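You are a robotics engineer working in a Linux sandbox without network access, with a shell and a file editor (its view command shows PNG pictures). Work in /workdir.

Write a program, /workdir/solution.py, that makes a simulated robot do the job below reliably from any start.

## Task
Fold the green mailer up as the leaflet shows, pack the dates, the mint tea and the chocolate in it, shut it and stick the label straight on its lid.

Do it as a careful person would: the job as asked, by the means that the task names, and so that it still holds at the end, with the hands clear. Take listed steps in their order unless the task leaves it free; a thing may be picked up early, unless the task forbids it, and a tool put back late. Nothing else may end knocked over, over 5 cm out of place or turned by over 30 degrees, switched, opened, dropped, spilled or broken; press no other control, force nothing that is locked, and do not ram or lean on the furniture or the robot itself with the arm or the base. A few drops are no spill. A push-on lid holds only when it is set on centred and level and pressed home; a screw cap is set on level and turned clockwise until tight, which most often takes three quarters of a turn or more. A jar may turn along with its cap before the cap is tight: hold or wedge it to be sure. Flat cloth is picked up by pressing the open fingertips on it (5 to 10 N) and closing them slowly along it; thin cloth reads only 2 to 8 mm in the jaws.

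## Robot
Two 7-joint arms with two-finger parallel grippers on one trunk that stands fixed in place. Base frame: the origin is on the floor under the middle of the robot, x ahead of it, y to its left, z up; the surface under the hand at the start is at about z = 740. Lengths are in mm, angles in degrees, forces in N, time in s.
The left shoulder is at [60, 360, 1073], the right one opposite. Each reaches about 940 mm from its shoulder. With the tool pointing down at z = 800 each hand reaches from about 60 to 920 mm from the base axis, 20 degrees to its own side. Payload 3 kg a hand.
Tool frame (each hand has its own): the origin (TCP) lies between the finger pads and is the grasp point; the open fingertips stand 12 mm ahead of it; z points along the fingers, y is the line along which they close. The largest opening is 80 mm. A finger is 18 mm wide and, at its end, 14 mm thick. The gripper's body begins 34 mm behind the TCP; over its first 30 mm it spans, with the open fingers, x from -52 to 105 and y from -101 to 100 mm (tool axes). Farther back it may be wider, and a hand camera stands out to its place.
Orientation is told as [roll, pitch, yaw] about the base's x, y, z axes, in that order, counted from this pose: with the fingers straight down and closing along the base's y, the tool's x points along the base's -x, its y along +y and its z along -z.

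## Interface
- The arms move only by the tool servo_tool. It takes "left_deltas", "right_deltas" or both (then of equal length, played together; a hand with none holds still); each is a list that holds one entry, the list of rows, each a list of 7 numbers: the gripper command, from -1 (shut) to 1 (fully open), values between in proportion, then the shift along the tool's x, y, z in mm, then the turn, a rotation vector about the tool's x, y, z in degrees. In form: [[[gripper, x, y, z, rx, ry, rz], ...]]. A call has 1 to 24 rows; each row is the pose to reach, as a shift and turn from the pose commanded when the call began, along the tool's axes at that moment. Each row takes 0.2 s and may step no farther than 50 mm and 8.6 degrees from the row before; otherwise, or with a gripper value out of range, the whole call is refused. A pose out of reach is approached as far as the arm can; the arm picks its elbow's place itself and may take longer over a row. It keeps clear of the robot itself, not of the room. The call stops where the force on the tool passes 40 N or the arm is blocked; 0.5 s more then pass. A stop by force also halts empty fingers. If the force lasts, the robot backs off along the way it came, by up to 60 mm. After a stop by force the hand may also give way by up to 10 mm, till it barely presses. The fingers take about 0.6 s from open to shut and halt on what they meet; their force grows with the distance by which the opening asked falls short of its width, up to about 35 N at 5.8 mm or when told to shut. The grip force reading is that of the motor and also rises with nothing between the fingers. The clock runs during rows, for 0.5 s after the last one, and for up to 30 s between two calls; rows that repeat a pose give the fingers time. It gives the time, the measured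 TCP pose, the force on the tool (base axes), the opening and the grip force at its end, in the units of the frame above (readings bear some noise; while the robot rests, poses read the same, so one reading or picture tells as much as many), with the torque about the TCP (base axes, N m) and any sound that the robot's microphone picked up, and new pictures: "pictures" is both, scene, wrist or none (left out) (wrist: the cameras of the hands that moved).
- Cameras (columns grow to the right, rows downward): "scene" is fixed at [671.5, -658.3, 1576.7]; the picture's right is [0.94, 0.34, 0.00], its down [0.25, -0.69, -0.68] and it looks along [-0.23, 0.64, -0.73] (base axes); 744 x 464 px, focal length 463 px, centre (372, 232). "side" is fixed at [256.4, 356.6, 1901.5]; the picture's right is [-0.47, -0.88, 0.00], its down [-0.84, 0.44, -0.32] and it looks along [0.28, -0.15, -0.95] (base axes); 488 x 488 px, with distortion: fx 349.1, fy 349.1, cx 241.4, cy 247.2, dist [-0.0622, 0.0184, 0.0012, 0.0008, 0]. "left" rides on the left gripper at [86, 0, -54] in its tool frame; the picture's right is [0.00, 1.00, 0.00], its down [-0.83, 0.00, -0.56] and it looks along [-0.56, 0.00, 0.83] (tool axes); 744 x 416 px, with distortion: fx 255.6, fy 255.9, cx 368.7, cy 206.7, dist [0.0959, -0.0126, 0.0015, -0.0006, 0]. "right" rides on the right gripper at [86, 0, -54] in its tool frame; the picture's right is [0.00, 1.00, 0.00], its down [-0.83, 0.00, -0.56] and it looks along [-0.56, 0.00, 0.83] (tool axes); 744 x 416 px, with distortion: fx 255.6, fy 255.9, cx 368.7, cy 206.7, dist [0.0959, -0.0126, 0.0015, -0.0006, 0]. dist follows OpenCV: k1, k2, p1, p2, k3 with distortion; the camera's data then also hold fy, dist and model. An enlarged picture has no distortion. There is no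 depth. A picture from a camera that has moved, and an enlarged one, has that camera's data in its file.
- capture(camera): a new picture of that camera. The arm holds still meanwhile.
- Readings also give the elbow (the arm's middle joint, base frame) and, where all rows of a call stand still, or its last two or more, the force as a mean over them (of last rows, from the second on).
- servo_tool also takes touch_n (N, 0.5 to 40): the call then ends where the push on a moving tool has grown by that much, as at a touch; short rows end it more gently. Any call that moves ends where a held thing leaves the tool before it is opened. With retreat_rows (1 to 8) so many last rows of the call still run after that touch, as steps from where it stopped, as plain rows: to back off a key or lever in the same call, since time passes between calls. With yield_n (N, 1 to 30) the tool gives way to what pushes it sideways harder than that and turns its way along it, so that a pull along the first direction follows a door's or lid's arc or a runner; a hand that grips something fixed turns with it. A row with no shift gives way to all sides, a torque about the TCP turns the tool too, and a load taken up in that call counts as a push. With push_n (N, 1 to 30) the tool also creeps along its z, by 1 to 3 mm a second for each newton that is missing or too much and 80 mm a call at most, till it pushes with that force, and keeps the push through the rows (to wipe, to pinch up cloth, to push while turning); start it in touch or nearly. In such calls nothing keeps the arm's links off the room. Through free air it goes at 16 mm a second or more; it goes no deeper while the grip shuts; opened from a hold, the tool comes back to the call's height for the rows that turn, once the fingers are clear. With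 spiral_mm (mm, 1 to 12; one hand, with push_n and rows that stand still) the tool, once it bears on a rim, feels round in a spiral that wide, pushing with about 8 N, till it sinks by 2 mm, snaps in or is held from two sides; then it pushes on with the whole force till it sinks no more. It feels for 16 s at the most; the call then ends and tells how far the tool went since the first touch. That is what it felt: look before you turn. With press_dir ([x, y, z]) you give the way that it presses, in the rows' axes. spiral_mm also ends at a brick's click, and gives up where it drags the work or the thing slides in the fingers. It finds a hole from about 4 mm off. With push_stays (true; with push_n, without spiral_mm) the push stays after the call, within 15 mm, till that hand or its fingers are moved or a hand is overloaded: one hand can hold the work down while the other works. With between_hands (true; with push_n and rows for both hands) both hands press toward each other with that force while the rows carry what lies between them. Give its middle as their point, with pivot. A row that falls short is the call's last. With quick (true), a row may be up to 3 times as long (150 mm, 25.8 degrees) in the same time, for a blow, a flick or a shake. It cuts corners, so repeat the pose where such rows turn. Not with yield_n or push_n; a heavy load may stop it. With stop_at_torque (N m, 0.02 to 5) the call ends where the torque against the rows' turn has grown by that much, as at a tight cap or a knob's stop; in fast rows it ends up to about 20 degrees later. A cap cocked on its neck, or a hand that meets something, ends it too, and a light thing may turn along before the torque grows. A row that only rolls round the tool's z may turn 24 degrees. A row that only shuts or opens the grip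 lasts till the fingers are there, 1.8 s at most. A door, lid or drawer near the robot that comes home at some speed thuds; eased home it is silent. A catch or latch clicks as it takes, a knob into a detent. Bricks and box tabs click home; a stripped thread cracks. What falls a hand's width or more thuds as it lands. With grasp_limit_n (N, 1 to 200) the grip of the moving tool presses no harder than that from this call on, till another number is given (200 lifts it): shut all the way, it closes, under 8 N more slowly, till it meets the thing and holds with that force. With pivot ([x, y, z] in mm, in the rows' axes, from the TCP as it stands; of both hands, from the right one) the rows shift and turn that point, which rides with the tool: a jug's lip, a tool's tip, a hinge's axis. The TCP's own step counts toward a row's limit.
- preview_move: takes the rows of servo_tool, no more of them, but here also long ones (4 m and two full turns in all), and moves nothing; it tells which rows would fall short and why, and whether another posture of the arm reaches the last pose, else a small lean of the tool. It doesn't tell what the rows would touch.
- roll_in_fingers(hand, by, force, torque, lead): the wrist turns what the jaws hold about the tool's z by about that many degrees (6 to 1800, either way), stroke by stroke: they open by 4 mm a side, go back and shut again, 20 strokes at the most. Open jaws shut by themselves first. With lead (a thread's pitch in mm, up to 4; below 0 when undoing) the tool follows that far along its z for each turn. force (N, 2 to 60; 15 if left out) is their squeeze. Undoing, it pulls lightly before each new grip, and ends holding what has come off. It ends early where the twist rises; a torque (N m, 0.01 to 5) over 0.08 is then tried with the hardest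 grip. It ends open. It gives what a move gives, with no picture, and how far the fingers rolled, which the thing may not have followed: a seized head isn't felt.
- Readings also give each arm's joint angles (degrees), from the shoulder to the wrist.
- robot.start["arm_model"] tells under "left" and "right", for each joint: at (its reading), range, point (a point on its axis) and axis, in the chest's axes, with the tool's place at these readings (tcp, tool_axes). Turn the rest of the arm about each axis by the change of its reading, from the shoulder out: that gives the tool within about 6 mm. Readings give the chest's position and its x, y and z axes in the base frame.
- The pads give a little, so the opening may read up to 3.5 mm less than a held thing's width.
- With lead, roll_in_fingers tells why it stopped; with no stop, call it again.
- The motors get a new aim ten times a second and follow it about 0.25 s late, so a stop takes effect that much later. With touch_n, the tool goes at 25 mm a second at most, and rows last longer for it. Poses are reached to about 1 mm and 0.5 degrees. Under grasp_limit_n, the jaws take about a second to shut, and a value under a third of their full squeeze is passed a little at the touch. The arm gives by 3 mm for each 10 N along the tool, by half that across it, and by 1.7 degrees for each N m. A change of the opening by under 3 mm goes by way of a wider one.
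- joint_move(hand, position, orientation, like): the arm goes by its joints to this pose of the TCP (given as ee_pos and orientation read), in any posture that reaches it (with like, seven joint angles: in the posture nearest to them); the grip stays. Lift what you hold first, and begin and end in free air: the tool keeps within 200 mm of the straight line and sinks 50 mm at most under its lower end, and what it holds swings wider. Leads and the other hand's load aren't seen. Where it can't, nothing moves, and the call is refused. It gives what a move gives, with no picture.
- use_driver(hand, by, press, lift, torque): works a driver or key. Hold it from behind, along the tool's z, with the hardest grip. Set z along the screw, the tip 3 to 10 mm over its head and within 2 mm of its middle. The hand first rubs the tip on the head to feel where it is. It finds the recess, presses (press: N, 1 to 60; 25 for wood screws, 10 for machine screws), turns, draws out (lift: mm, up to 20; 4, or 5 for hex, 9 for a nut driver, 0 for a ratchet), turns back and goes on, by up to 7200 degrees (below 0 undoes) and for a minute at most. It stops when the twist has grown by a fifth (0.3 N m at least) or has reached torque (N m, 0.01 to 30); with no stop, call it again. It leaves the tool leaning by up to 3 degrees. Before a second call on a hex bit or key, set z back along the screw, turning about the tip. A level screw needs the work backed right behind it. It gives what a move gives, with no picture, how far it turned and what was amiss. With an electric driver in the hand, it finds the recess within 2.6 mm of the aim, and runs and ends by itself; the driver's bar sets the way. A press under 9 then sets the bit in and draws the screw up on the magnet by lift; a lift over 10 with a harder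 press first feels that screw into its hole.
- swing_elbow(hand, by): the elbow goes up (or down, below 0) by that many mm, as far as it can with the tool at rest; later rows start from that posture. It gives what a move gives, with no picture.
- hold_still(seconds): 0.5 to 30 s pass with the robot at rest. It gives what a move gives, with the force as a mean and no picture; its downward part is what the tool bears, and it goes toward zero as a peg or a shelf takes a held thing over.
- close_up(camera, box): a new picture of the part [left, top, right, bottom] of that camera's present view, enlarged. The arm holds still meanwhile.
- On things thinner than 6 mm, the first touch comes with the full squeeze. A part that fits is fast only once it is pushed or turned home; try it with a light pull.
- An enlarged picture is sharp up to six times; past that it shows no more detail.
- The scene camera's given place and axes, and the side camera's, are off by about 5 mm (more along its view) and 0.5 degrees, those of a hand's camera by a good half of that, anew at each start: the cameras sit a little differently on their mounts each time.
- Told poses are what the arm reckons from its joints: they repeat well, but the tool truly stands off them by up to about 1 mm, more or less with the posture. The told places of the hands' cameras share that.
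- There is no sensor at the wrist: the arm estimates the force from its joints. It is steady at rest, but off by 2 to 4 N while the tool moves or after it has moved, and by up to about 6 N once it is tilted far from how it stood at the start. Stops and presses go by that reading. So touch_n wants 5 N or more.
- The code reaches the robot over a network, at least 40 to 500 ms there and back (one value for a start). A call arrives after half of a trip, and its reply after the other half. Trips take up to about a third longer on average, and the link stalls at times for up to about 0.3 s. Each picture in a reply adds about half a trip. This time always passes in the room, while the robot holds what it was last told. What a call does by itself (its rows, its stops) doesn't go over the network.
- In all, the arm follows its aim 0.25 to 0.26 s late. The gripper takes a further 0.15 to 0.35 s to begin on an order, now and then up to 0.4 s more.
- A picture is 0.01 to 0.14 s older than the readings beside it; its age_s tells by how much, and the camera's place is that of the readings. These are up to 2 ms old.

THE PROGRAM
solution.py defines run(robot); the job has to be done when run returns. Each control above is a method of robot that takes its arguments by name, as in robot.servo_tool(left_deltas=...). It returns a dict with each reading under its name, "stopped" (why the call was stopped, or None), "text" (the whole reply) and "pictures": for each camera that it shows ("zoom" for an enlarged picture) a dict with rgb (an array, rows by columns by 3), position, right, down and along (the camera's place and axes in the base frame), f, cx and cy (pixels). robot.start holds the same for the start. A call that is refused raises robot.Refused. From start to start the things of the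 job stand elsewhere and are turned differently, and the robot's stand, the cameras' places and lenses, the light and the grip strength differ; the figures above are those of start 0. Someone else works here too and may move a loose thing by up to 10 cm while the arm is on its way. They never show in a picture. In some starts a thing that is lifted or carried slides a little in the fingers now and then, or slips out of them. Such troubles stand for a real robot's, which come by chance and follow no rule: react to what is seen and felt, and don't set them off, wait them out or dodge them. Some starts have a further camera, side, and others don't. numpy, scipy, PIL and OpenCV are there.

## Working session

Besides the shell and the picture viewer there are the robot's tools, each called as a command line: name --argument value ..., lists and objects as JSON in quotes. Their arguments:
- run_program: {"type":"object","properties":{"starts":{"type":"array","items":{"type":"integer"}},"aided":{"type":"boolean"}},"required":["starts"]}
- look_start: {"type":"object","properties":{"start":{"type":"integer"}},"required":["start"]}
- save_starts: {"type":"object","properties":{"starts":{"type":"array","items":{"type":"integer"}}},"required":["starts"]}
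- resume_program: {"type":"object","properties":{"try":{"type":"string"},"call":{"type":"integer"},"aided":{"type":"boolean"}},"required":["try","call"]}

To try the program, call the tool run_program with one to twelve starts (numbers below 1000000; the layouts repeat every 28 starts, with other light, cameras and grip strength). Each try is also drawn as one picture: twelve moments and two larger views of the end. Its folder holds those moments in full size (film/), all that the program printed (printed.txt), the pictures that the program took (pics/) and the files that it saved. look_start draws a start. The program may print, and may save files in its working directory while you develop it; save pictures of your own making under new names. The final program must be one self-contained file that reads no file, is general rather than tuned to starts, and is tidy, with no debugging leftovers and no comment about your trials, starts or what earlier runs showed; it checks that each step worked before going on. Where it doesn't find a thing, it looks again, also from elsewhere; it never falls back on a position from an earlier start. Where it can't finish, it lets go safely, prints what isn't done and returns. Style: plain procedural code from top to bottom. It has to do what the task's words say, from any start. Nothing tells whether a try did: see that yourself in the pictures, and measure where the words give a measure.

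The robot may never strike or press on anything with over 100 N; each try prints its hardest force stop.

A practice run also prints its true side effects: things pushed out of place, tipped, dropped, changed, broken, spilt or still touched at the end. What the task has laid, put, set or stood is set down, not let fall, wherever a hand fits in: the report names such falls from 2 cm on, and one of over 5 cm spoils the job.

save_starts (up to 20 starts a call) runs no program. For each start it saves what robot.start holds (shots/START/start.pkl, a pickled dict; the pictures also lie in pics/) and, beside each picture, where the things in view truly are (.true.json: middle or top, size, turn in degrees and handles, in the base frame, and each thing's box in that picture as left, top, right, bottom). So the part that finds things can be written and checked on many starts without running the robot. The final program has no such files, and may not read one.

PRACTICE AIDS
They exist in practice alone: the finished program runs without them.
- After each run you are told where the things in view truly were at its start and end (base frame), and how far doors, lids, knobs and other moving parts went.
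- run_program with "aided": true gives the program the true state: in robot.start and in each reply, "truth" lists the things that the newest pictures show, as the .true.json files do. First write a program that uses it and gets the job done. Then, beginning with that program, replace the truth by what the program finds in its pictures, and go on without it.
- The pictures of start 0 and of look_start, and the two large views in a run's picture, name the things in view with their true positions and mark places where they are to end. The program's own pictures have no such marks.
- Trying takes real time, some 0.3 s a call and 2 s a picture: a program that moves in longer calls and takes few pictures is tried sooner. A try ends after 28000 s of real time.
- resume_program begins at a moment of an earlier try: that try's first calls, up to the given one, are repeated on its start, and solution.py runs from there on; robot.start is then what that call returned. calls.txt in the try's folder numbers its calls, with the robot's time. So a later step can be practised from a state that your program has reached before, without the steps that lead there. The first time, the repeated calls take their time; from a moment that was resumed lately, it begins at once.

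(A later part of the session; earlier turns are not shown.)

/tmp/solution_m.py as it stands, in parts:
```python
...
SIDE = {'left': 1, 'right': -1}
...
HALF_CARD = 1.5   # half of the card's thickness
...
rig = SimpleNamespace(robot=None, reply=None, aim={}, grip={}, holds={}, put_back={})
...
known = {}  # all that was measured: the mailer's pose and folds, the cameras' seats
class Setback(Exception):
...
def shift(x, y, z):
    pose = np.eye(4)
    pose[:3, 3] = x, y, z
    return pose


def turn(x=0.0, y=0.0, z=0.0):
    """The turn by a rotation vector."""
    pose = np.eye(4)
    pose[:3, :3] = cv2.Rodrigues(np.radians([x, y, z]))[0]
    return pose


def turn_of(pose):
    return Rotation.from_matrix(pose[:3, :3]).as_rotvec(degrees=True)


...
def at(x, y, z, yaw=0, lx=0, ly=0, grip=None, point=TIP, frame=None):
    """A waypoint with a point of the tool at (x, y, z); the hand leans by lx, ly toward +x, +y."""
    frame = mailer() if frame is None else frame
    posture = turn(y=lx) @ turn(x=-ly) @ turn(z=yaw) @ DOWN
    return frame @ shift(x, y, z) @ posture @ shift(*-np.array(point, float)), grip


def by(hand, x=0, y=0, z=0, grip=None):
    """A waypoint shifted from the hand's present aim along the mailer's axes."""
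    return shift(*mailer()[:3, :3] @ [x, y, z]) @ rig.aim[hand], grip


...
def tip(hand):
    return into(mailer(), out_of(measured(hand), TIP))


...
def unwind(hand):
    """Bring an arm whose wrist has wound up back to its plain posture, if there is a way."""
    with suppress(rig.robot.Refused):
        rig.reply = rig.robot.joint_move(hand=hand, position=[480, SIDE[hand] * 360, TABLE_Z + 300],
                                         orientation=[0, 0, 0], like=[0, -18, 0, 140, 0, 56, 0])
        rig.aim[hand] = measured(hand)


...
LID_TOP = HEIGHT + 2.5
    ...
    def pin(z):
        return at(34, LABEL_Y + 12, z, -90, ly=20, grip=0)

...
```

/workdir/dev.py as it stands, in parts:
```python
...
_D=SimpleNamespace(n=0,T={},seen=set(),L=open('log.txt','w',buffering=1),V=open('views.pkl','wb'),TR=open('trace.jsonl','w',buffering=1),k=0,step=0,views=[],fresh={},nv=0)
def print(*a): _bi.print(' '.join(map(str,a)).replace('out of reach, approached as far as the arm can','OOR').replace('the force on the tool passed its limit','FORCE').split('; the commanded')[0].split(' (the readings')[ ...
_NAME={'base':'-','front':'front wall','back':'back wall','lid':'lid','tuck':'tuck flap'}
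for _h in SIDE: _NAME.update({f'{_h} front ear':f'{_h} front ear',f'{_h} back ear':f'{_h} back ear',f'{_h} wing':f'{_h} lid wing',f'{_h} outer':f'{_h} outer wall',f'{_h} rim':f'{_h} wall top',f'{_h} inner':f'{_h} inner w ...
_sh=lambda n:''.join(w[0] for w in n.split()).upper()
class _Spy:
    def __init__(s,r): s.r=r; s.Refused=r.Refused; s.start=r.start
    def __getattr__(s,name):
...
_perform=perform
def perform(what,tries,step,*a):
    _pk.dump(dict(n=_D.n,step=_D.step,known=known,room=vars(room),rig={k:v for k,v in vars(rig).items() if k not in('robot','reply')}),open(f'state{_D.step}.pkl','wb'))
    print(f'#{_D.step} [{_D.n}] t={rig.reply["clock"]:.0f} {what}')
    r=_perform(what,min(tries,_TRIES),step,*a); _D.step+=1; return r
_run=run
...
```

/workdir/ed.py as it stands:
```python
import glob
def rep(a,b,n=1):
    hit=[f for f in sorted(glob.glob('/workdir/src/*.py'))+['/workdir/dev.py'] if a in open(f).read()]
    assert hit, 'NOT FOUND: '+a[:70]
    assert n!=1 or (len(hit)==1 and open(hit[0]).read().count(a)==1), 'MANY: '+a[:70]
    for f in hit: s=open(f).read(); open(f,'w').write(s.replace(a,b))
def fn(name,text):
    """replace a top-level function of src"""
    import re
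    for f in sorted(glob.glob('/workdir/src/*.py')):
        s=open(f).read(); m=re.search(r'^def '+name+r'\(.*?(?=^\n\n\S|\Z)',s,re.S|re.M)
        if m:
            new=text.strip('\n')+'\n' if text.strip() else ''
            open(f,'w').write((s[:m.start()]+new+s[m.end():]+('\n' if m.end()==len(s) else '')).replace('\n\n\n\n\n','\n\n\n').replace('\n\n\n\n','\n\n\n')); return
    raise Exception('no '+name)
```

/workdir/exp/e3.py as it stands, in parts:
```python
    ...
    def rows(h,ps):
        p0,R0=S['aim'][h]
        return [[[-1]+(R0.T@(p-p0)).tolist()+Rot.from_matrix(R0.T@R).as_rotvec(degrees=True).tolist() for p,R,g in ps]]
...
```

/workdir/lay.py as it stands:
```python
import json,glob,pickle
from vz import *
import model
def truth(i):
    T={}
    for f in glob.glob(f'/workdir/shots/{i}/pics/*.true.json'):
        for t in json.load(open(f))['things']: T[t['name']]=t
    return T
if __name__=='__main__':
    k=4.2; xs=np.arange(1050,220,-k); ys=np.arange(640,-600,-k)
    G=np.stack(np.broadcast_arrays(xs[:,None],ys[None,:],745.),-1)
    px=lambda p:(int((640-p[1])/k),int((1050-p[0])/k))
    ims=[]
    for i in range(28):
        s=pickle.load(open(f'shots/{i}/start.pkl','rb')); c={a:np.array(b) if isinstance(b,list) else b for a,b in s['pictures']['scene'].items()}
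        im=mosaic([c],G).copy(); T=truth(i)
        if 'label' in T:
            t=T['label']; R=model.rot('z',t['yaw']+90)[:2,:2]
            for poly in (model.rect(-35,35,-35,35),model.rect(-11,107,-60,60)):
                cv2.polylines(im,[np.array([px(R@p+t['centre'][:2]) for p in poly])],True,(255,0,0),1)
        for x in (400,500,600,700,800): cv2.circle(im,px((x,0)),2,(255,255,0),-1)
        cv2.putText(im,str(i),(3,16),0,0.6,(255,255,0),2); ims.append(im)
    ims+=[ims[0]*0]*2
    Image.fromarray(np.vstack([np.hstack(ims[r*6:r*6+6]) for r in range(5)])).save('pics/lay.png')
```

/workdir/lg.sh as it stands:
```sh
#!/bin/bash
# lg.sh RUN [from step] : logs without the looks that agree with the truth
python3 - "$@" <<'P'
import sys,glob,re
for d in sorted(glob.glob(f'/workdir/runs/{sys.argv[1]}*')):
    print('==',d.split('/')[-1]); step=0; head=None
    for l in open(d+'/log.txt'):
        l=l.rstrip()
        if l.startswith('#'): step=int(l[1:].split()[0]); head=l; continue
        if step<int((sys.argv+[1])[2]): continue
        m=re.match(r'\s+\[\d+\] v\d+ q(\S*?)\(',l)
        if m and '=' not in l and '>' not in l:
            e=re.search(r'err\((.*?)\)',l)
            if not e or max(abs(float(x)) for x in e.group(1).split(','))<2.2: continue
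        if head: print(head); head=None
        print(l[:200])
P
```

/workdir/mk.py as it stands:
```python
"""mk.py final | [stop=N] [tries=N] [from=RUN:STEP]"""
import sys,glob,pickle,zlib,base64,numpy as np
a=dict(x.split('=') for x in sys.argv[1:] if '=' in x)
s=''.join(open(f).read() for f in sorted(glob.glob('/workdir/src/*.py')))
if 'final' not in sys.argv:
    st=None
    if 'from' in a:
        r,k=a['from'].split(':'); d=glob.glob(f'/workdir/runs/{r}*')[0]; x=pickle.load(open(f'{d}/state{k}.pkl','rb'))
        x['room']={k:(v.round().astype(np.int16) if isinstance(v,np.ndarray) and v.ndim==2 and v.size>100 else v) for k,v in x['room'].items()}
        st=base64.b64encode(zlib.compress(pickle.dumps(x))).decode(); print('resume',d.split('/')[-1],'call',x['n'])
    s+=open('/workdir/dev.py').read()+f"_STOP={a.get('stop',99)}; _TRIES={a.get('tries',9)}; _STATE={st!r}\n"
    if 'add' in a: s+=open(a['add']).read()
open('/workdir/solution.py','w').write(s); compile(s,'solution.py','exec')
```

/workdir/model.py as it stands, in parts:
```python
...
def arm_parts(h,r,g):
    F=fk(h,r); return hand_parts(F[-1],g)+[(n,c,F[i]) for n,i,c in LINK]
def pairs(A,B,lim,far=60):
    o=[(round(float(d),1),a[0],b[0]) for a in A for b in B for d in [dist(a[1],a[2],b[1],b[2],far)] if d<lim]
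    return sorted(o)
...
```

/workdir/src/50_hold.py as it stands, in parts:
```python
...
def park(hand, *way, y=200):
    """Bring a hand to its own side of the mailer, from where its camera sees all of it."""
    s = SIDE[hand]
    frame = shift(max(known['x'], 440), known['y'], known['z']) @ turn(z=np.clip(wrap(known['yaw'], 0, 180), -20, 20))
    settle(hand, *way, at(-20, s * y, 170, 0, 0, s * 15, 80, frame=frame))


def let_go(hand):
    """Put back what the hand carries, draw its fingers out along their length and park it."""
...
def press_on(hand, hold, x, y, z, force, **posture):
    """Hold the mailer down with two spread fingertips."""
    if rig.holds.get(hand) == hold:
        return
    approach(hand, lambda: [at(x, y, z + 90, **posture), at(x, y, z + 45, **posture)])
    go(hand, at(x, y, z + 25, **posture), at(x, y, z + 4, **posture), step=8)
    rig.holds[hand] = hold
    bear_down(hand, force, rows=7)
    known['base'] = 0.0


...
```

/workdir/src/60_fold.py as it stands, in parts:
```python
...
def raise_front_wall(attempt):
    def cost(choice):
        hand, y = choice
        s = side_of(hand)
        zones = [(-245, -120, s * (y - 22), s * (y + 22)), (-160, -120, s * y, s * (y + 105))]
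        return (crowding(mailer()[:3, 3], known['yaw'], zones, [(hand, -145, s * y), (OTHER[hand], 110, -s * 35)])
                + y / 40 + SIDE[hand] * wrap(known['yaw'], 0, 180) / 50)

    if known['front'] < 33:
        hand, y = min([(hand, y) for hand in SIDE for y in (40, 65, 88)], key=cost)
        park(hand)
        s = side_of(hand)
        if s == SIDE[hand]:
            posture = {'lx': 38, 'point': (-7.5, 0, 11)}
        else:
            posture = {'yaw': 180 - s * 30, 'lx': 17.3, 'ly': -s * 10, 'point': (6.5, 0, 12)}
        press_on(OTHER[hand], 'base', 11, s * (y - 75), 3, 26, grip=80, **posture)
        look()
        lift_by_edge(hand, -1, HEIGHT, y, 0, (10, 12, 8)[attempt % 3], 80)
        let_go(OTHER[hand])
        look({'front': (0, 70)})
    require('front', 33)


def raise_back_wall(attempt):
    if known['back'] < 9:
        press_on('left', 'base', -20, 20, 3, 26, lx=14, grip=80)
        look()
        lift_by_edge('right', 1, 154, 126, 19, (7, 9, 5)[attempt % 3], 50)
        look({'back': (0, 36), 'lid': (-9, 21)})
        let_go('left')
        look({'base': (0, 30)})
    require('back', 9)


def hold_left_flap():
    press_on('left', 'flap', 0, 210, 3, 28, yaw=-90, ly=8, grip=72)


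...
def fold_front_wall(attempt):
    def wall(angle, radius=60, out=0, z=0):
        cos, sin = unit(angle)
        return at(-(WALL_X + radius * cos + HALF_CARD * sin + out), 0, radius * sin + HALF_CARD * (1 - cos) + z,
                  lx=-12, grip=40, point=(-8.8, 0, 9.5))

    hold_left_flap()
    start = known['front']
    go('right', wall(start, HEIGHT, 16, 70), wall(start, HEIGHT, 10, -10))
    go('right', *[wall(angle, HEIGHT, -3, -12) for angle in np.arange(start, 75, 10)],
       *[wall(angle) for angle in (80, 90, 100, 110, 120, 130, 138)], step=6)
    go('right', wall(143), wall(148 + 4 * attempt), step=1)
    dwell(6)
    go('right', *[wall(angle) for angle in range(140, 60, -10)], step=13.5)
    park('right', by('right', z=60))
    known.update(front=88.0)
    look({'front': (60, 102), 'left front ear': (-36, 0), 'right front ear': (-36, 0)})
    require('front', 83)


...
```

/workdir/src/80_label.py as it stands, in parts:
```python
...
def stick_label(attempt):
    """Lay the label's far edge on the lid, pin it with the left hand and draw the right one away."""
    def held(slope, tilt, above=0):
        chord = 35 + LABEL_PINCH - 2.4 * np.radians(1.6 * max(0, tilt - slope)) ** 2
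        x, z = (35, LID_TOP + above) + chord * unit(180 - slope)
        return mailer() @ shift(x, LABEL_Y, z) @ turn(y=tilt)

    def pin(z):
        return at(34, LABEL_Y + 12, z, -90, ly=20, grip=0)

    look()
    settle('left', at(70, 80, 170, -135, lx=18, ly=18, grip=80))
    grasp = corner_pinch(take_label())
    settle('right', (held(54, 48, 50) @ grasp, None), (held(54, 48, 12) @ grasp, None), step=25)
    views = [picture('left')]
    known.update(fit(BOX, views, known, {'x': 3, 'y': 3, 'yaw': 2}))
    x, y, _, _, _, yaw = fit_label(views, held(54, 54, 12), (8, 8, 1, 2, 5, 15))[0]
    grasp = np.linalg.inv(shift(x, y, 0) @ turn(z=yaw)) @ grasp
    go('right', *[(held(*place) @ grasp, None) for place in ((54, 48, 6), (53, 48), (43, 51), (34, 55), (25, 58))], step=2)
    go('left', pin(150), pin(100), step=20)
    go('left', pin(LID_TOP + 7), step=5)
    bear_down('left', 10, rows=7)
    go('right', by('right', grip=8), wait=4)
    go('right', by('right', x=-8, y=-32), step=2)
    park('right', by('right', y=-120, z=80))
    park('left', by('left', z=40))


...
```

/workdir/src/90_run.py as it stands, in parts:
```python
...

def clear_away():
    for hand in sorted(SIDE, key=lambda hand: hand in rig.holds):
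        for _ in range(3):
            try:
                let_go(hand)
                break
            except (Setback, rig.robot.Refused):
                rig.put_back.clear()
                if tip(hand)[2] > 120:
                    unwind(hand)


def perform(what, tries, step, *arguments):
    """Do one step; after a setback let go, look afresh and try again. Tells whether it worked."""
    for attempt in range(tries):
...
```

resume_program --try "063_start24" --call 12 --aided true

```text
start 24: the program ran to its end; ended at 150 s after 90 calls; force stops 1, the hardest at 40 N; side effects: none; picture: runs/064_start24/film.png
truly, at the start (base frame, mm): green mailer middle [406.0, -34.0, 741.0], turned -116.0 degrees; dates middle [592.0, 343.0, 757.0], turned -110.0 degrees; green mailer inside top [410.0, -35.0, 743.0], turned -116.0 degrees; mint tea middle [512.0, 373.0, 757.0], turned -110.0 degrees; chocolate middle [432.0, 402.0, 757.0], turned -110.0 degrees; label middle [453.0, -409.0, 815.0], turned -117.0 degrees; beige work board middle [512.0, 373.0, 744.0], turned -110.0 degrees; green mailer lid middle [563.0, -111.0, 741.0], turned to -0.0 degrees (shut 90.0, open 0.0); green mailer back wall middle [486.0, -73.0, 741.0], turned to -0.0 degrees (shut 90.0, open 0.0); green mailer right lid wing middle [510.0, -217.0, 741.0], turned to 0.0 degrees (shut 90.0, open 0.0); green mailer tuck flap middle [637.0, -147.0, 741.0], turned to -0.0 degrees (shut 90.0, open 0.0); green mailer right back ear middle [430.0, -182.0, 741.0], turned to 0.0 degrees (shut 90.0, open 0.0); green mailer left inner wall middle [503.0, 163.0, 741.0], turned to 0.0 degrees (shut 90.0, open 0.0); green mailer left lid wing middle [615.0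, -4.0, 741.0], turned to 0.0 degrees (shut 90.0, open 0.0); green mailer left wall top middle [486.0, 128.0, 741.0], turned to 0.0 degrees (shut 90.0, open 0.0); green mailer left back ear middle [538.0, 38.0, 741.0], turned to 0.0 degrees (shut 90.0, open 0.0)
truly, at the end (base frame, mm): green mailer middle [423.0, -39.0, 742.0], turned -120.0 degrees; dates middle [592.0, 343.0, 757.0], turned -110.0 degrees; green mailer inside top [427.0, -41.0, 743.0], turned -120.0 degrees; mint tea middle [512.0, 373.0, 757.0], turned -110.0 degrees; chocolate middle [432.0, 402.0, 757.0], turned -110.0 degrees; label middle [453.0, -409.0, 815.0], turned -117.0 degrees; green mailer back wall middle [500.0, -83.0, 742.0], turned to 0.0 degrees (shut 90.0, open 0.0); green mailer front wall middle [347.0, 4.0, 742.0], turned to 1.3 degrees (shut 90.0, open 0.0); green mailer right outer wall middle [353.0, -161.0, 742.0], turned to 0.1 degrees (shut 90.0, open 0.0); green mailer right back ear middle [437.0, -189.0, 742.0], turned to 0.1 degrees (shut 90.0, open 0.0); green mailer right front ear middle [287.0, -103.0, 742.0], turned to 0.0 degrees (shut 90.0, open 0.0); green mailer right wall top middle [334.0, -195.0, 742.0], turned to -0.0 degrees (shut 90.0, open 0.0); green mailer lid middle [574.0, -126.0, 742.0], turned to -0.0 degrees (shut 90.0, open 0.0); green mailer left outer wall middle [493.0, 82.0, 742.0], turned to 0.0 degrees (shut 90.0, open 0.0); green mailer left back ear middle [559.0, 24.0, 742.0], turned to 0.0 degrees (shut 90.0, open 0.0); green mailer left inner wall middle [532.0, 150.0, 742.0], turned to -0.0 degrees (shut 90.0, open 0.0)
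truly, parts that move: green mailer lid turns from 90 (shut) to 0 (open) degrees: -0 at the start, -0 to -0 on the way, -0 at the end; green mailer back wall turns from 90 (shut) to 0 (open) degrees: -0 at the start, -0 to -0 on the way, 0 at the end; green mailer right lid wing turns from 90 (shut) to 0 (open) degrees: 0 at the start, 0 to 0 on the way, 0 at the end; green mailer tuck flap turns from 90 (shut) to 0 (open) degrees: -0 at the start, -0 to -0 on the way, -0 at the end; green mailer right back ear turns from 90 (shut) to 0 (open) degrees: 0 at the start, 0 to 0.1 on the way, 0.1 at the end; green mailer left inner wall turns from 90 (shut) to 0 (open) degrees: 0 at the start, 0 to 0 on the way, -0 at the end; green mailer left lid wing turns from 90 (shut) to 0 (open) degrees: 0 at the start, 0 to 0 on the way, 0 at the end; green mailer left wall top turns from 90 (shut) to 0 (open) degrees: 0 at the start, 0 to 0 on the way, -0 at the end
```

```bash
cd /workdir && ./lg.sh 064
```

```text
== 064_start24
#1 [12] t=18 test
A 0 [26.7, 26.8, 26.6, 26.6] [-1.9, -2.2, 26.6] [-12.8, 10.5, 11.0]
  ![25] ['test:1474'] stopped in row 2 (right hand): FORCE at 40 N
A SETBACK stopped in row 2 (right hand): FORCE at 40 N
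  missing 26.0 [  4.5 -35.6  11.3]
  missing 11.1 [  4.5 -35.8   8.4]
  missing -2.2 [  4.6 -35.8   8.3]
B 0 [23.0, 22.9, 22.9, 23.0] [-2.0, -3.1, 23.0] [-12.5, 9.2, 6.8]
B 1 [21.4, 21.5, 21.6, 21.6] [0.7, -3.8, 21.6] [-5.7, 3.9, 6.3]
A 0 [24.9, 24.8, 24.6, 24.8] [-1.9, -1.6, 24.8] [-14.0, 10.0, 9.2]
A 1 [24.3, 24.4, 24.4, 24.3] [-0.1, -3.2, 24.3] [-8.2, 8.5, 6.7]
  missing 26.0 [  4.  -34.9  10.8]
  missing 7.2 [  4.2 -35.2   8.6]
  missing 0.5 [  4.3 -35.1   8.5]
B 0 [20.5, 20.6, 20.4, 20.3] [-0.9, -1.1, 20.3] [-13.7, 10.5, 10.1]
B 1 [20.0, 20.1, 20.0, 20.0] [2.7, -1.2, 20.0] [-9.3, 6.7, 8.2]
END t= 149.7
```

```bash
cd /workdir
cat > x/slow.py <<'P'
def _slow(on,k=3,pics=True):
    spy=rig.robot
    def pose(r): return shift(*r[1:4])@turn(*r[4:])
    def servo(**kw):
        hs=[h for h in kw if h.endswith('deltas')]; rows={h:kw.pop(h)[0] for h in hs}; n=len(rows[hs[0]])
        for i in range(0,n,k):
            d={}
            for h in hs:
                inv=np.linalg.inv(pose(rows[h][i-1])) if i else np.eye(4)
                d[h]=[[[r[0],*(inv@pose(r))[:3,3],*turn_of(inv@pose(r))] for r in rows[h][i:i+k]]]
            r=spy.__getattr__('servo_tool')(**d,**kw,**({'pictures':'scene'} if pics else {}))
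            if r['stopped']: break
        return r
    if on: spy.servo_tool=servo
    else: del spy.servo_tool
P
cat x/slow.py > x/a2.py; cat >> x/a2.py <<'P'
_go=go
def go(hand,*way,**o):
    if o.get('step')==13 and len(way)>10:
        rig.robot.capture(camera='scene'); _slow(True,3,False)
    try: _go(hand,*way,**o,retreat=False)
    except Setback:
        rig.robot.capture(camera='scene'); rig.robot.capture(camera='left'); rig.robot.capture(camera='right'); raise SystemExit
P
python3 mk.py from=063_start2/:4 stop=5 tries=1 add=x/a2.py 2>&1 | tail -1; sed -i "s#glob.glob(f'/workdir/runs/{r}\*')\[0\]#sorted(glob.glob(f'/workdir/runs/{r}*'))[0]#" mk.py; python3 mk.py from=063_start2:4 stop=5 tries=1 add=x/a2.py
```

```text
NotADirectoryError: [Errno 20] Not a directory: '/workdir/runs/063_start2/state1.pkl/state4.pkl'
resume 063_start2 call 77
```

resume_program --try "063_start2" --call 77 --aided true

```text
start 2: the program ran to its end; ended at 278 s after 62 calls; force stops 0; side effects: parcel left inner is still touched; parcel flap is still touched; picture: runs/065_start2/film.png
truly, at the start (base frame, mm): green mailer middle [564.0, 95.0, 741.0], turned -60.0 degrees; dates middle [707.0, 394.0, 757.0], turned -106.0 degrees; green mailer inside top [568.0, 97.0, 743.0], turned -60.0 degrees; mint tea middle [626.0, 418.0, 757.0], turned -106.0 degrees; chocolate middle [544.0, 443.0, 757.0], turned -106.0 degrees; label middle [609.0, -311.0, 815.0], turned -73.0 degrees; green mailer right front ear middle [551.0, -55.0, 741.0], turned to -0.0 degrees (shut 90.0, open 0.0); green mailer right outer wall middle [634.0, -26.0, 741.0], turned to -0.0 degrees (shut 90.0, open 0.0); green mailer front wall middle [488.0, 51.0, 741.0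], turned to -0.0 degrees (shut 90.0, open 0.0); green mailer right wall top middle [654.0, -61.0, 741.0], turned to 0.0 degrees (shut 90.0, open 0.0); green mailer right inner wall middle [674.0, -95.0, 741.0], turned to 0.0 degrees (shut 90.0, open 0.0); green mailer right back ear middle [701.0, 32.0, 741.0], turned to 0.0 degrees (shut 90.0, open 0.0); green mailer left inner wall middle [455.0, 284.0, 741.0], turned to 0.0 degrees (shut 90.0, open 0.0); green mailer back wall middle [641.0, 139.0, 741.0], turned to -0.0 degrees (shut 90.0, open 0.0); green mailer left wall top middle [475.0, 251.0, 741.0], turned to 0.0 degrees (shut 90.0, open 0.0); green mailer left front ear middle [428.0, 158.0, 741.0], turned to -0.0 degrees (shut 90.0, open 0.0)
truly, at the end (base frame, mm): green mailer middle [469.0, 107.0, 742.0], turned -115.0 degrees; dates middle [707.0, 394.0, 757.0], turned -106.0 degrees; green mailer inside top [473.0, 106.0, 743.0], turned -115.0 degrees; mint tea middle [626.0, 418.0, 757.0], turned -106.0 degrees; chocolate middle [544.0, 443.0, 757.0], turned -106.0 degrees; label middle [609.0, -311.0, 815.0], turned -73.0 degrees; green mailer left inner wall middle [561.0, 306.0, 741.0], turned to 0.7 degrees (shut 90.0, open 0.0); green mailer left wall top middle [545.0, 270.0, 741.0], turned to -0.5 degrees (shut 90.0, open 0.0); green mailer left outer wall middle [528.0, 234.0, 742.0], turned to -0.3 degrees (shut 90.0, open 0.0); green mailer left back ear middle [564.0, 196.0, 778.0], turned to -24.9 degrees (shut 90.0, open 0.0); green mailer right lid wing middle [424.0, -3.0, 855.0], turned to 5.8 degrees (shut 90.0, open 0.0); green mailer left front ear middle [449.0, 252.0, 764.0], turned to 0.0 degrees (shut 90.0, open 0.0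); beige work board middle [626.0, 418.0, 744.0], turned -106.0 degrees; green mailer left lid wing middle [527.0, 211.0, 856.0], turned to 0.1 degrees (shut 90.0, open 0.0); green mailer right back ear middle [462.0, -23.0, 778.0], turned to -24.9 degrees (shut 90.0, open 0.0); green mailer right inner wall middle [377.0, -91.0, 742.0], turned to -0.1 degrees (shut 90.0, open 0.0)
truly, parts that move: green mailer right front ear turns from 90 (shut) to 0 (open) degrees: -0 at the start, -0 to -0 on the way, 0 at the end; green mailer right outer wall turns from 90 (shut) to 0 (open) degrees: -0 at the start, -0 to 0.1 on the way, 0 at the end; green mailer front wall turns from 90 (shut) to 0 (open) degrees: -0 at the start, -0 to 74.1 on the way, 38.8 at the end; green mailer right wall top turns from 90 (shut) to 0 (open) degrees: 0 at the start, 0 to 0 on the way, -0 at the end; green mailer right inner wall turns from 90 (shut) to 0 (open) degrees: 0 at the start, -0.1 to 0 on the way, -0.1 at the end; green mailer right back ear turns from 90 (shut) to 0 (open) degrees: 0 at the start, -50 to 0.1 on the way, -24.9 at the end; green mailer left inner wall turns from 90 (shut) to 0 (open) degrees: 0 at the start, 0 to 0.8 on the way, 0.7 at the end; green mailer back wall turns from 90 (shut) to 0 (open) degrees: -0 at the start, -1 to 153.9 on the way, 109.7 at the end
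```

```bash
cd /workdir && cat model.py | cut -c1-260; cat t_mock.py | cut -c1-260; ./lg.sh 063_start5 5
```

```text
import numpy as np, cv2
from scipy.spatial.transform import Rotation as Rot
from scipy.spatial import ConvexHull, cKDTree
def rot(a,d): return Rot.from_euler(a,d,degrees=True).as_matrix()
def H(R=np.eye(3),p=(0,0,0)):
    T=np.eye(4); T[:3,:3]=R; T[:3,3]=p; return T
DH=[(0,333,0),(0,0,-90),(0,316,90),(82.5,0,90),(-82.5,384,-90),(0,0,90),(88,0,90)]
PRE=[H(rot('x',al))@H(p=(a,0,d)) for a,d,al in DH]
SG={'right':np.array([1,1,1,-1,1,-1,1.]),'left':np.array([-1,1,-1,-1,-1,-1,-1.])}
OFF=np.array([0,0,0,0,0,180,0.])
RANGE=np.array([[-164,164],[-99,99],[-164,164],[6,174],[-164,164],[-33,179],[-209,119.]])
TOOL=H(rot('z',180),(0,0,207))
def fk(h,r):
    q=np.radians(SG[h]*r+OFF); T=H(p=(60,360 if h=='left' else -360,740)); out=[]
    for A,a in zip(PRE,q):
        c,s=np.cos(a),np.sin(a)
        T=T@A@np.array([[c,-s,0,0],[s,c,0,0],[0,0,1,0],[0,0,0,1]]); out.append(T)
    out.append(T@TOOL); return out
REST=np.array([0,0,0,130,0,50,0.])
def ik(h,r,p,R,it=25):
    r=np.array(r,float)
    for k in range(it):
        F=fk(h,r); T=F[-1]
        e=np.r_[(p-T[:3,3])/300,Rot.from_matrix(R@T[:3,:3].T).as_rotvec()]
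        if k>1 and np.abs(e).max()<3e-4: break
        J=np.array([np.r_[np.cross(f[:3,2],T[:3,3]-f[:3,3])/300,f[:3,2]]*s for f,s in zip(F,SG[h])]).T
        Ji=J.T@np.linalg.inv(J@J.T+1e-3*np.eye(6))
        d=np.degrees(Ji@e)
        if k==0: d+=0.03*(np.eye(7)-Ji@J)@(REST-r)
        r=np.clip(r+np.clip(d,-15,15),RANGE[:,0],RANGE[:,1])
    return r,np.linalg.norm(e[:3])*300,np.degrees(np.linalg.norm(e[3:]))
def boxp(x,y,z): return np.array([[a,b,c] for a in x for b in y for c in z],float)
def cyl(c,ax,r,l0,l1,n=14):
    a=np.arange(n)*2*np.pi/n; i=[k for k in range(3) if k!=ax]; o=[]
    for l in (l0,l1):
        P=np.zeros((n,3)); P[:,i[0]]=r*np.cos(a); P[:,i[1]]=r*np.sin(a); P[:,ax]=l; o.append(P+c)
    return np.vstack(o)
class Cv:
    def __init__(s,V,step=8):
        h=ConvexHull(V); s.V=np.asarray(V,float); s.F=h.simplices; s.N=h.equations[:,:3]; s.E=np.unique(h.equations.round(5),axis=0); pts=[]
        for f in s.F:
            A,B,C=s.V[f]; n=int(max(np.linalg.norm(A-B),np.linalg.norm(A-C),np.linalg.norm(B-C))/step*1.5)+1
            i,j=np.meshgrid(np.arange(n+1),np.arange(n+1)); m=i+j<=n
            pts.append(A+np.outer(i[m]/n,B-A)+np.outer(j[m]/n,C-A))
        P=np.vstack(pts); _,k=np.unique((P/step*1.3).round(),axis=0,return_index=True); s.P=np.vstack([P[k],s.V[h.vertices]])
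        s.c=(s.V.max(0)+s.V.min(0))/2; s.r=np.linalg.norm(s.V-s.c,axis=1).max()
def dist(a,Ta,b,Tb,far=60):
    T=np.linalg.inv(Tb)@Ta
    d=np.linalg.norm(T[:3,:3]@a.c+T[:3,3]-b.c)-a.r-b.r
    if d>far: return d
    V=a.V@T[:3,:3].T+T[:3,3]; d=(V@b.E[:,:3].T+b.E[:,3]).min(0).max()
    if d>far: return d
    P=a.P@T[:3,:3].T+T[:3,3]; d1=(P@b.E[:,:3].T+b.E[:,3]).max(1).min()
    Q=(b.P-T[:3,3])@T[:3,:3]; d2=(Q@a.E[:,:3].T+a.E[:,3]).max(1).min()
    return min(d1,d2) if min(d1,d2)<3 else max(d1,d2)
Z=np.zeros(3)
FING=np.vstack([boxp((-6.5,6.5),(0,15),(12,)),boxp((-8.8,8.8),(0,15),(9.5,-6))])
FING2=np.vstack([boxp((-8.8,8.8),(8,15.5),(-6,)),boxp((-10.5,10.5),(11,26),(-23,-34))])
CAM=boxp((-13,13),(-13,13),(-26,0))@rot('y',-34).T+[86,0,-54]+[0,0,-3]
HAND=dict(body=Cv(np.vstack([boxp((-16,16),(-97,97),(-34,)),boxp((-20,20),(-101,101),(-42,)),boxp((-21,21),(-100,100),(-100,)),boxp((-31,31),(-15,15),(-92,-100))]),6),
  blk=Cv(boxp((-52,-28),(-17,17),(-45,-80)),5),cam=Cv(CAM,5),
  stalk=Cv(np.vstack([boxp((28,),(-5,5),(-88,-98)),boxp((84,),(-5,5),(-66,-76))]),4),
  l7=Cv(np.vstack([cyl(Z,2,44,-107,-156),boxp((-20,20),(-92,),(-105,-135))])),plug=Cv(boxp((-8,8),(40,103),(-95,-126))))
FP=[Cv(FING,3),Cv(FING*[1,-1,1],3),Cv(FING2,3),Cv(FING2*[1,-1,1],3)]
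LINK=[('l4',3,Cv(np.vstack([cyl(Z,2,55,-55,105),cyl(np.array([-82.5,0,0]),1,55,40,124)]),14)),
 ('l5a',4,Cv(np.vstack([cyl(Z,2,55,-260,-215),boxp((-30,30),(60,112),(-120,))]),12)),
 ('l5b',4,Cv(np.vstack([boxp((-30,30),(60,112),(-120,)),cyl(Z,1,50,45,100),cyl(Z,1,32,100,128)]),10)),
 ('l6',5,Cv(np.vstack([cyl(Z,2,48,-44,50),cyl(np.array([88,0,0]),1,44,-51,78)]),10))]
def hand_parts(T,g):
    return [(n,c,T) for n,c in HAND.items()]+[(n,c,T@H(p=(0,s*g/2,0))) for n,c,s in zip(('tip+','tip-','fin+','fin-'),FP,(1,-1,1,-1))]
def arm_parts(h,r,g):
    F=fk(h,r); return hand_parts(F[-1],g)+[(n,c,F[i]) for n,i,c in LINK]
def pairs(A,B,lim,far=60):
    o=[(round(float(d),1),a[0],b[0]) for a in A for b in B for d in [dist(a[1],a[2],b[1],b[2],far)] if d<lim]
    return sorted(o)
def slab(poly): return Cv(np.array([[x,y,z] for x,y in poly for z in (0,3)]),4)
def rect(x0,x1,y0,y1): return [(x0,y0),(x1,y0),(x1,y1),(x0,y1)]
PAN={'B':(None,None,None,slab(rect(-51.3,51.3,-103,103))),
 'FW':('B',(-51.3,0),(0,1),slab(rect(-124.3,-51.3,-100,100))),'BW':('B',(51.3,0),(0,-1),slab(rect(51.3,124.3,-100,100))),
 'L':('BW',(124.3,0),(0,-1),slab(rect(124.3,223.6,-92,92))),
 'TF':('L',(223.6,0),(0,-1),slab([(223.6,87),(223.6,-87),(270,87),(270,-87),(284,81),(284,-81),(290,67),(290,-67)]))}
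for k,s in (('L',1),('R',-1)):
    m=lambda P:[(x,s*y) for x,y in P]
    ear=[(54.5,100),(122,100),(120.5,123),(106,146.5),(58,146.5),(54.5,143)]
    PAN[k+'FE']=('FW',(0,s*100),(s,0),slab(m([(-x,y) for x,y in ear])))
    PAN[k+'BE']=('BW',(0,s*100),(s,0),slab(m(ear)))
    PAN[k+'LW']=('L',(0,s*92),(s,0),slab(m([(126.5,92),(128,104),(134,119),(146,137),(168,155.5),(195,155.5),(217,92)])))
    PAN[k+'OW']=('B',(0,s*103),(s,0),slab(m(rect(-52.5,52.5,103,176))))
    PAN[k+'WT']=(k+'OW',(0,s*176),(s,0),slab(m(rect(-48.5,48.5,176,183))))
    PAN[k+'IW']=(k+'WT',(0,s*183),(s,0),slab(m([(-48.5,183),(48.5,183),(45.5,253),(-45.5,253)])))
def box_parts(T,A):
    Ts={}
    for n,(par,p,ax,c) in PAN.items():
        if par is None: Ts[n]=T; continue
        p=np.array([p[0],p[1],1.5]); R=Rot.from_rotvec(np.array([ax[0],ax[1],0.])*np.radians(A.get(n,0))).as_matrix()
        Ts[n]=Ts[par]@H(R,p-R@p)
    return [(n,PAN[n][3],Ts[n]) for n in PAN]
def lowest(parts): return min(((c.V@T[2,:3]+T[2,3]).min()-740,n) for n,c,T in parts if not n.startswith('tip'))
def draw(parts,c,az,el,size=420,span=520):
    R=rot('z',az)@rot('y',el); f,l,u=R.T; im=np.full((size,size,3),255,np.uint8); zb=np.full((size,size),1e9)
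    for n,cv,T in parts:
        V=cv.V@T[:3,:3].T+T[:3,3]-c; Q=np.c_[size/2-V@l*size/span,size/2-V@u*size/span,V@f]
        col=np.array((60,170,90) if n in PAN else (90,90,90) if n[:3] in('cam','blk','sta','tip') else (230,200,120) if n[0]=='_' else (215,215,230))
        for fa,N in zip(cv.F,cv.N@T[:3,:3].T):
            if N@f>-1e-3: continue
            m=np.zeros((size,size),np.uint8); cv2.fillConvexPoly(m,Q[fa,:2].round().astype(np.int32),1); y,x=np.nonzero(m)
            try: k=np.linalg.solve(np.c_[Q[fa,:2],np.ones(3)],Q[fa,2])
            except Exception: continue
            z=np.clip(k[0]*x+k[1]*y+k[2],Q[fa,2].min(),Q[fa,2].max()); ok=z<zb[y,x]; zb[y[ok],x[ok]]=z[ok]; im[y[ok],x[ok]]=col*(0.65+0.35*N@np.array([-.4,.35,.85]))
    return im
"""kinematic dry run of the whole program with vision stubbed.  t_mock.py START [stop]"""
import sys,glob,pickle,time
import mock,model
from lay import truth
src=''.join(open(f).read() for f in sorted(glob.glob('/workdir/src/*.py'))); open('/tmp/solution_m.py','w').write(src)
G={}; exec(compile(src,'/tmp/solution_m.py','exec'),G); globals().update({k:v for k,v in G.items() if not k.startswith('__')})
i=int(sys.argv[1]); T=truth(i); m=mock.Mock(str(i)); m.hold_still=lambda seconds:m.reply()
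S=pickle.load(open(f'shots/{i}/start.pkl','rb'))
def survey(attempt):
    t=T['green mailer']; known.update(dict.fromkeys([*PANELS,*SEAT['left'],*SEAT['right']],0.),x=520.,y=0.,z=740.,yaw=0.)
    V=[make_view(h,S['pictures'][h],{k:(measured(k),80) for k in SIDE}) for h in SIDE]+[make_view('left',S['pictures']['scene'],{})]
    t0=time.time(); v=search(V[:2],known,240,180); print('search',v['x'],v['y'],v['yaw'],t['centre'],t['yaw']+90,time.time()-t0)
    known.update(x=t['centre'][0],y=t['centre'][1],yaw=wrap(t['yaw']+90))
    for n in GOODS:
        f=find_good(V[:2],n,(550,200),500,[9]); print(n,None if f is None else (f[:3,3].round(),round(yaw_of(f))),T[n]['centre'],T[n]['yaw'])
        room.places[n]=shift(*T[n]['centre'][:2],749)@turn(z=T[n]['yaw'])
    f=find_label(V,(550,-300),400); print('label',None if f is None else (out_of(f,(LABEL_PINCH,0,0)).round(),round(yaw_of(f))),T['label']['centre'],T['label']['yaw']+90)
    room.places['label']=shift(*T['label']['centre'])@turn(z=T['label']['yaw']+90)@shift(-LABEL_PINCH,0,0)
    t0=time.time(); map_room(V); print('edge',room.edge,time.time()-t0)
def look(doubts=None):
    for k,v in {'front':50,'back':15}.items():
        if doubts and k in doubts and known[k]<v: known[k]=v
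def fit_label(views,frame,spread): return [0]*6,frame
def find_good_(views,name,centre,span,floors=None): return room.places[name] if floors is None else mailer()
def opening(hand): return rig.reply[hand+'_grip_width'] if sys._getframe(1).f_code.co_name not in("check_grip","pinch_front_wall") else 44 if sys._getframe(1).f_code.co_name=="check_grip" else 3
_ps=plan_slide
def plan(stage,*a):
    t0=time.time(); p=_ps(stage,*a); print('plan',stage,np.round([known[k] for k in('x','y','yaw')]),'->',np.round(p[-1:]),len(p),round(time.time()-t0,1)); return p
_pf=perform
def perf(what,*a): print('#',what,round(m.t)); return _pf(what,*a)
G.update(look=look,picture=lambda h:None,fit_label=fit_label,find_good=find_good_,find_label=lambda *a:room.places['label'],opening=opening,fit=lambda s,v,k,*a:k,plan_slide=plan,perform=perf)
STEPS[0]=('survey',1,survey)
if len(sys.argv)>2: STEPS[:]=STEPS[:int(sys.argv[2])]
run(m); print('calls',m.n,'time',round(m.t))
== 063_start5
#5 [83] t=205 folding the front wall
  ![90] ['fold_front_wall:931', 'park:717'] ['right hand OOR: row 2 (row 2: the arm would meet the other arm; short by 15.0 mm and 0.0 degrees)']
Setback in folding the front wall: a pose is out of reach
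  ![93] ['clear_away:1344', 'let_go:732'] ['right hand OOR: row 2 (row 2: the arm would meet the other arm; short by 15.0 mm and 0.0 degrees)']
  ![96] ['clear_away:1344', 'let_go:732'] ['right hand OOR: row 2 (row 2: the arm would meet the other arm; short by 15.0 mm and 0.0 degrees)']
  ![99] ['clear_away:1344', 'let_go:732'] ['right hand OOR: row 2 (row 2: the arm would meet the other arm; short by 15.0 mm and 0.0 degrees)']
  [104] v33 q.64(204 F LFE RFE)>.64(204 F LFE RFE)>.93(322) (417,33,-5) err(-0.5,0.7,0.5) LBE=-40/-28
  [107] v35 q.95(231) (418,33,-4) err(-0.4,1.0,0.5) LBE=-40/-28
  ![110] ['fold_front_wall:925'] ['right hand OOR: row 1 (row 1: the arm would meet the other arm; short by 18.0 mm and 0.0 degrees)']
  ![111] ['fold_front_wall:925'] ['right hand OOR: row 1 (row 1: the arm would meet the other arm; short by 9.0 mm and 0.0 degrees)']
Setback in folding the front wall: a pose is out of reach
  ![113] ['clear_away:1344', 'let_go:732'] ['right hand OOR: row 2 (row 2: the arm would meet the other arm; short by 17.0 mm and 0.0 degrees)']
  ![116] ['clear_away:1344', 'let_go:732'] ['right hand OOR: row 2 (row 2: the arm would meet the other arm; short by 17.0 mm and 0.0 degrees)']
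  ![119] ['clear_away:1344', 'let_go:732'] ['right hand OOR: row 2 (row 2: the arm would meet the other arm; short by 15.0 mm and 0.0 degrees)']
Not done: folding the front wall; changing hands;
END t= 287.8
```

```bash
cd /workdir && cat > x/t1.py <<'P'
import json,sys; sys.path.insert(0,'.')
from model import *
for l in open('runs/063_start5/trace.jsonl'):
    r=json.loads(l)
    if r['n'] in (83,84,85,86,88,89,90,93,101,104,110,113):
        A=arm_parts('left',np.array(r['left_joint angles']),r['left_grip_width']);B=arm_parts('right',np.array(r['right_joint angles']),r['right_grip_width'])
        print(r['n'],r['where'][-1],np.round(r['right_ee_pos']),np.round(r['right_joint angles']),np.round(r['left_joint angles']),pairs(A,B,70,80)[:3])
P
python3 x/t1.py; sed -n 1,60p mock.py | cut -c1-240
```

```text
84 fold_front_wall:925 [286.  44. 786.] [ 48.  22.   9. 142. -52.  18. 111.] [   1.   22.   17.  154.   24.    4. -102.] [(62.3, 'l6', 'plug'), (64.6, 'l6', 'body')]
85 fold_front_wall:926 [385.  36. 801.] [ 38.  24.  10. 135. -44.  19.  94.] [   1.   22.   17.  154.   24.    4. -102.] [(62.7, 'l6', 'plug'), (63.4, 'l6', 'body'), (67.9, 'blk', 'body')]
86 fold_front_wall:926 [396.  35. 792.] [ 38.  26.   9. 134. -45.  18.  94.] [   1.   22.   17.  154.   24.    4. -102.] [(66.3, 'l6', 'plug'), (67.0, 'blk', 'body')]
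88 dwell:218 [402.  34. 786.] [ 38.  27.   8. 133. -46.  18.  94.] [   1.   22.   17.  154.   24.    4. -102.] [(65.4, 'blk', 'body'), (67.4, 'l6', 'plug')]
89 fold_front_wall:930 [331.  40. 806.] [ 42.  20.  11. 140. -46.  19. 101.] [   1.   22.   17.  154.   24.    4. -102.] [(58.0, 'l6', 'plug'), (61.8, 'l6', 'body')]
90 park:717 [331.  40. 839.] [ 40.  14.  14. 142. -38.  22.  94.] [   1.   22.   17.  154.   24.    4. -102.] [(57.9, 'l6', 'plug'), (61.2, 'l6', 'body')]
93 let_go:732 [331.  40. 837.] [ 40.  15.  14. 142. -40.  22.  96.] [   1.   22.   17.  154.   24.    4. -102.] [(56.7, 'l6', 'plug'), (60.0, 'l6', 'body')]
101 let_go:732 [332.  40. 835.] [ 40.  15.  14. 141. -39.  23.  95.] [  -1.    0.   17.  158.   23.   21. -100.] []
110 fold_front_wall:925 [331.  40. 845.] [ 40.  14.  15. 142. -37.  24.  93.] [  1.  22.  16. 154.  20.   3. -98.] [(62.3, 'l6', 'plug'), (65.2, 'l6', 'body')]
113 let_go:732 [331.  40. 845.] [ 40.  14.  15. 142. -37.  24.  93.] [  1.  22.  16. 154.  20.   3. -98.] [(62.4, 'l6', 'plug'), (65.3, 'l6', 'body')]
"""kinematic dry run of solution.py: reach, arm-arm and table clearance.  usage: mock.py start|rundir:call"""
import sys,pickle,json,glob,os,runpy
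from model import *
DOWN=np.diag([-1.,1,-1])
class Mock:
    class Refused(Exception): pass
    mock=True
    def __init__(s,a):
        if ':' in a:
            d,n=a.split(':'); rows=[json.loads(l) for l in open(glob.glob(f'/workdir/runs/{d}*')[0]+'/trace.jsonl')]
            T={}
            for r in rows:
                if r['n']<=int(n):
                    s.start=r
                    t=r.get('truth') or []
                    for x in (t['things'] if isinstance(t,dict) else t): T[x['name']]=x
        else:
            s.start=pickle.load(open(f'/workdir/shots/{a}/start.pkl','rb')); T={}
            for f in glob.glob(f'/workdir/shots/{a}/pics/*.true.json'):
                for t in json.load(open(f))['things']: T[t['name']]=t
        s.start['truth']=list(T.values()); s.n=0; s.t=0
        s.q={h:np.array(s.start[h+'_joint angles']) for h in SG}; s.g={h:s.start[h+'_grip_width'] for h in SG}
        s.aim={h:(np.array(s.start[h+'_ee_pos']),rot('xyz',s.start[h+'_orientation'])@DOWN) for h in SG}
    def reply(s,stop=None):
        r=dict(stopped=stop,text='',clock=s.t,truth=s.start['truth'],pictures={})
        for h in SG:
            r[h+'_ee_pos']=s.aim[h][0].tolist(); r[h+'_orientation']=Rot.from_matrix(s.aim[h][1]@DOWN).as_euler('xyz',degrees=True).tolist()
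            r[h+'_contact_force']=[0,0,0]; r[h+'_ft_torque']=[0,0,0]; r[h+'_grip_width']=s.g[h]; r[h+'_joint angles']=s.q[h].tolist(); r[h+'_grasp_force']=0
        return r
    def joint_move(s,hand,position,orientation,like=None):
        s.n+=1; s.aim[hand]=(np.array(position),rot('xyz',orientation)@DOWN); s.q[hand],ep,er=ik(hand,like,*s.aim[hand],it=80)
        if ep+er>1: print('joint_move short',ep,er)
        return s.reply()
    def servo_tool(s,left_deltas=None,right_deltas=None,**kw):
        s.n+=1; D={h:d[0] for h,d in (('left',left_deltas),('right',right_deltas)) if d}; a0=dict(s.aim); best=(99,); low=(99,); err=(0,); lim=(99,)
        n=len(list(D.values())[0])
        if 'touch_n' in kw: n=(n+1)//2
        for i in range(n):
            for h,d in D.items():
                r=np.array(d[i]); pr=np.array(d[i-1]) if i else np.zeros(7)
                assert np.linalg.norm(r[1:4]-pr[1:4])<=50.01*(3 if kw.get('quick') else 1)
                s.aim[h]=(a0[h][0]+a0[h][1]@r[1:4],a0[h][1]@Rot.from_rotvec(r[4:],degrees=True).as_matrix()); s.g[h]=(r[0]+1)*40
                s.q[h],ep,er=ik(h,s.q[h],*s.aim[h]); err=max(err,(round(ep+er,1),h,i))
                m=np.minimum(s.q[h]-RANGE[:,0],RANGE[:,1]-s.q[h]); m[3]=min(m[3],s.q[h][3]-32); lim=min(lim,(round(m.min()),h,'j%d'%(m.argmin()+1)))
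            if i%2==0 or i==n-1:
                A,B=[arm_parts(h,s.q[h],s.g[h]) for h in ('left','right')]
                p=pairs(A,B,45,45)
                if p: best=min(best,p[0]+(i,))
                low=min(low,lowest(A)+('L',),lowest(B)+('R',))
        s.t+=n*.2+.8
        m=''
        if best[0]<35: m+=f' arms{best}'
        if low[0]<8: m+=f' table({low[0]:.0f},{low[1]},{low[2]})'
        if err[0]>1: m+=f' SHORT{err}'
        if lim[0]<6: m+=f' limit{lim}'
        if m:
            import traceback
            print(s.n,'line',[f.lineno for f in traceback.extract_stack() if 'solution' in f.filename][:-1],m.replace('np.float64',''),{h[0]:s.q[h].round().astype(int).tolist() for h in D})
        return s.reply('touch' if 'touch_n' in kw else None)
if __name__=='__main__':
```

```bash
cd /workdir && python3 - <<'P'
from ed import *
fn('bear_down','''
def bear_down(hand, force):
    """Push straight down from a touch and keep the push until the hand moves again."""
    go(hand, by(hand, z=-force / 4), step=2)
    go(hand, by(hand), wait=5, push_n=force, push_stays=True, press_dir=(-rig.aim[hand][2, :3]).tolist())
''')
rep("""at(x, y, z + 25, **posture), at(x, y, z + 4, **posture), step=8)
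    rig.holds[hand] = hold
    bear_down(hand, force, rows=7)""","""at(x, y, z + 8, **posture), step=8)
    go(hand, at(x, y, z + 2, **posture), step=3)
    rig.holds[hand] = hold
    bear_down(hand, force)""")
rep("go('left', pin(LID_TOP + 7), step=5)\n    bear_down('left', 10, rows=7)","go('left', pin(LID_TOP + 7), step=5)\n    bear_down('left', 10)")
rep("s * (y - 75), 3, 26, grip=80","s * (y - 75), 3, 22, grip=80")
rep("'base', -20, 20, 3, 26, lx=14","'base', -20, 20, 3, 23, lx=14")
rep("'flap', 0, 210, 3, 28,","'flap', 0, 210, 3, 25,")
rep("""HALF_CARD * sin + out), 0, radius * sin + HALF_CARD * (1 - cos) + z,
                  lx=-12, grip=40,""","""HALF_CARD * sin + out), -36, radius * sin + HALF_CARD * (1 - cos) + z,
                  lx=-12, grip=0,""")
rep("    park('right', by('right', z=60))\n    known.update(front=88.0)","    park('right', by('right', x=-10, y=-25, z=60))\n    known.update(front=88.0)")
fn('clear_away','''
def clear_away():
    """Let go with the working hand, then with the holding one; a hand that is hemmed in gets further turns."""
    busy = sorted(SIDE, key=lambda hand: hand in rig.holds)
    for hand in busy * 3:
        try:
            if hand in busy:
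                let_go(hand)
                busy.remove(hand)
        except (Setback, rig.robot.Refused):
            rig.put_back.clear()
            if tip(hand)[2] > 120:
                unwind(hand)
''')
rep("""    r=_perform(what,min(tries,_TRIES),step,*a); _D.step+=1; return r""","""    r=_perform(what,min(tries,_TRIES),step,*a); _D.step+=1; _truth(); return r
_D.last={}
def _truth():
    if not _D.T: return
    rig.robot.capture(camera='scene'); o=[]
    for n,k in _NAME.items():
        t=_D.T.get('green mailer '+k)
        if t and abs(t['now']-_D.last.get(n,0))>2.5: _D.last[n]=t['now']; o.append(f'{_sh(n)}={t["now"]:.0f}')
    if o: print('  T',*o)
_clear=clear_away
def clear_away(): _truth(); _clear()""")
P
python3 mk.py tries=3 stop=15
```

```text
(no output)
```

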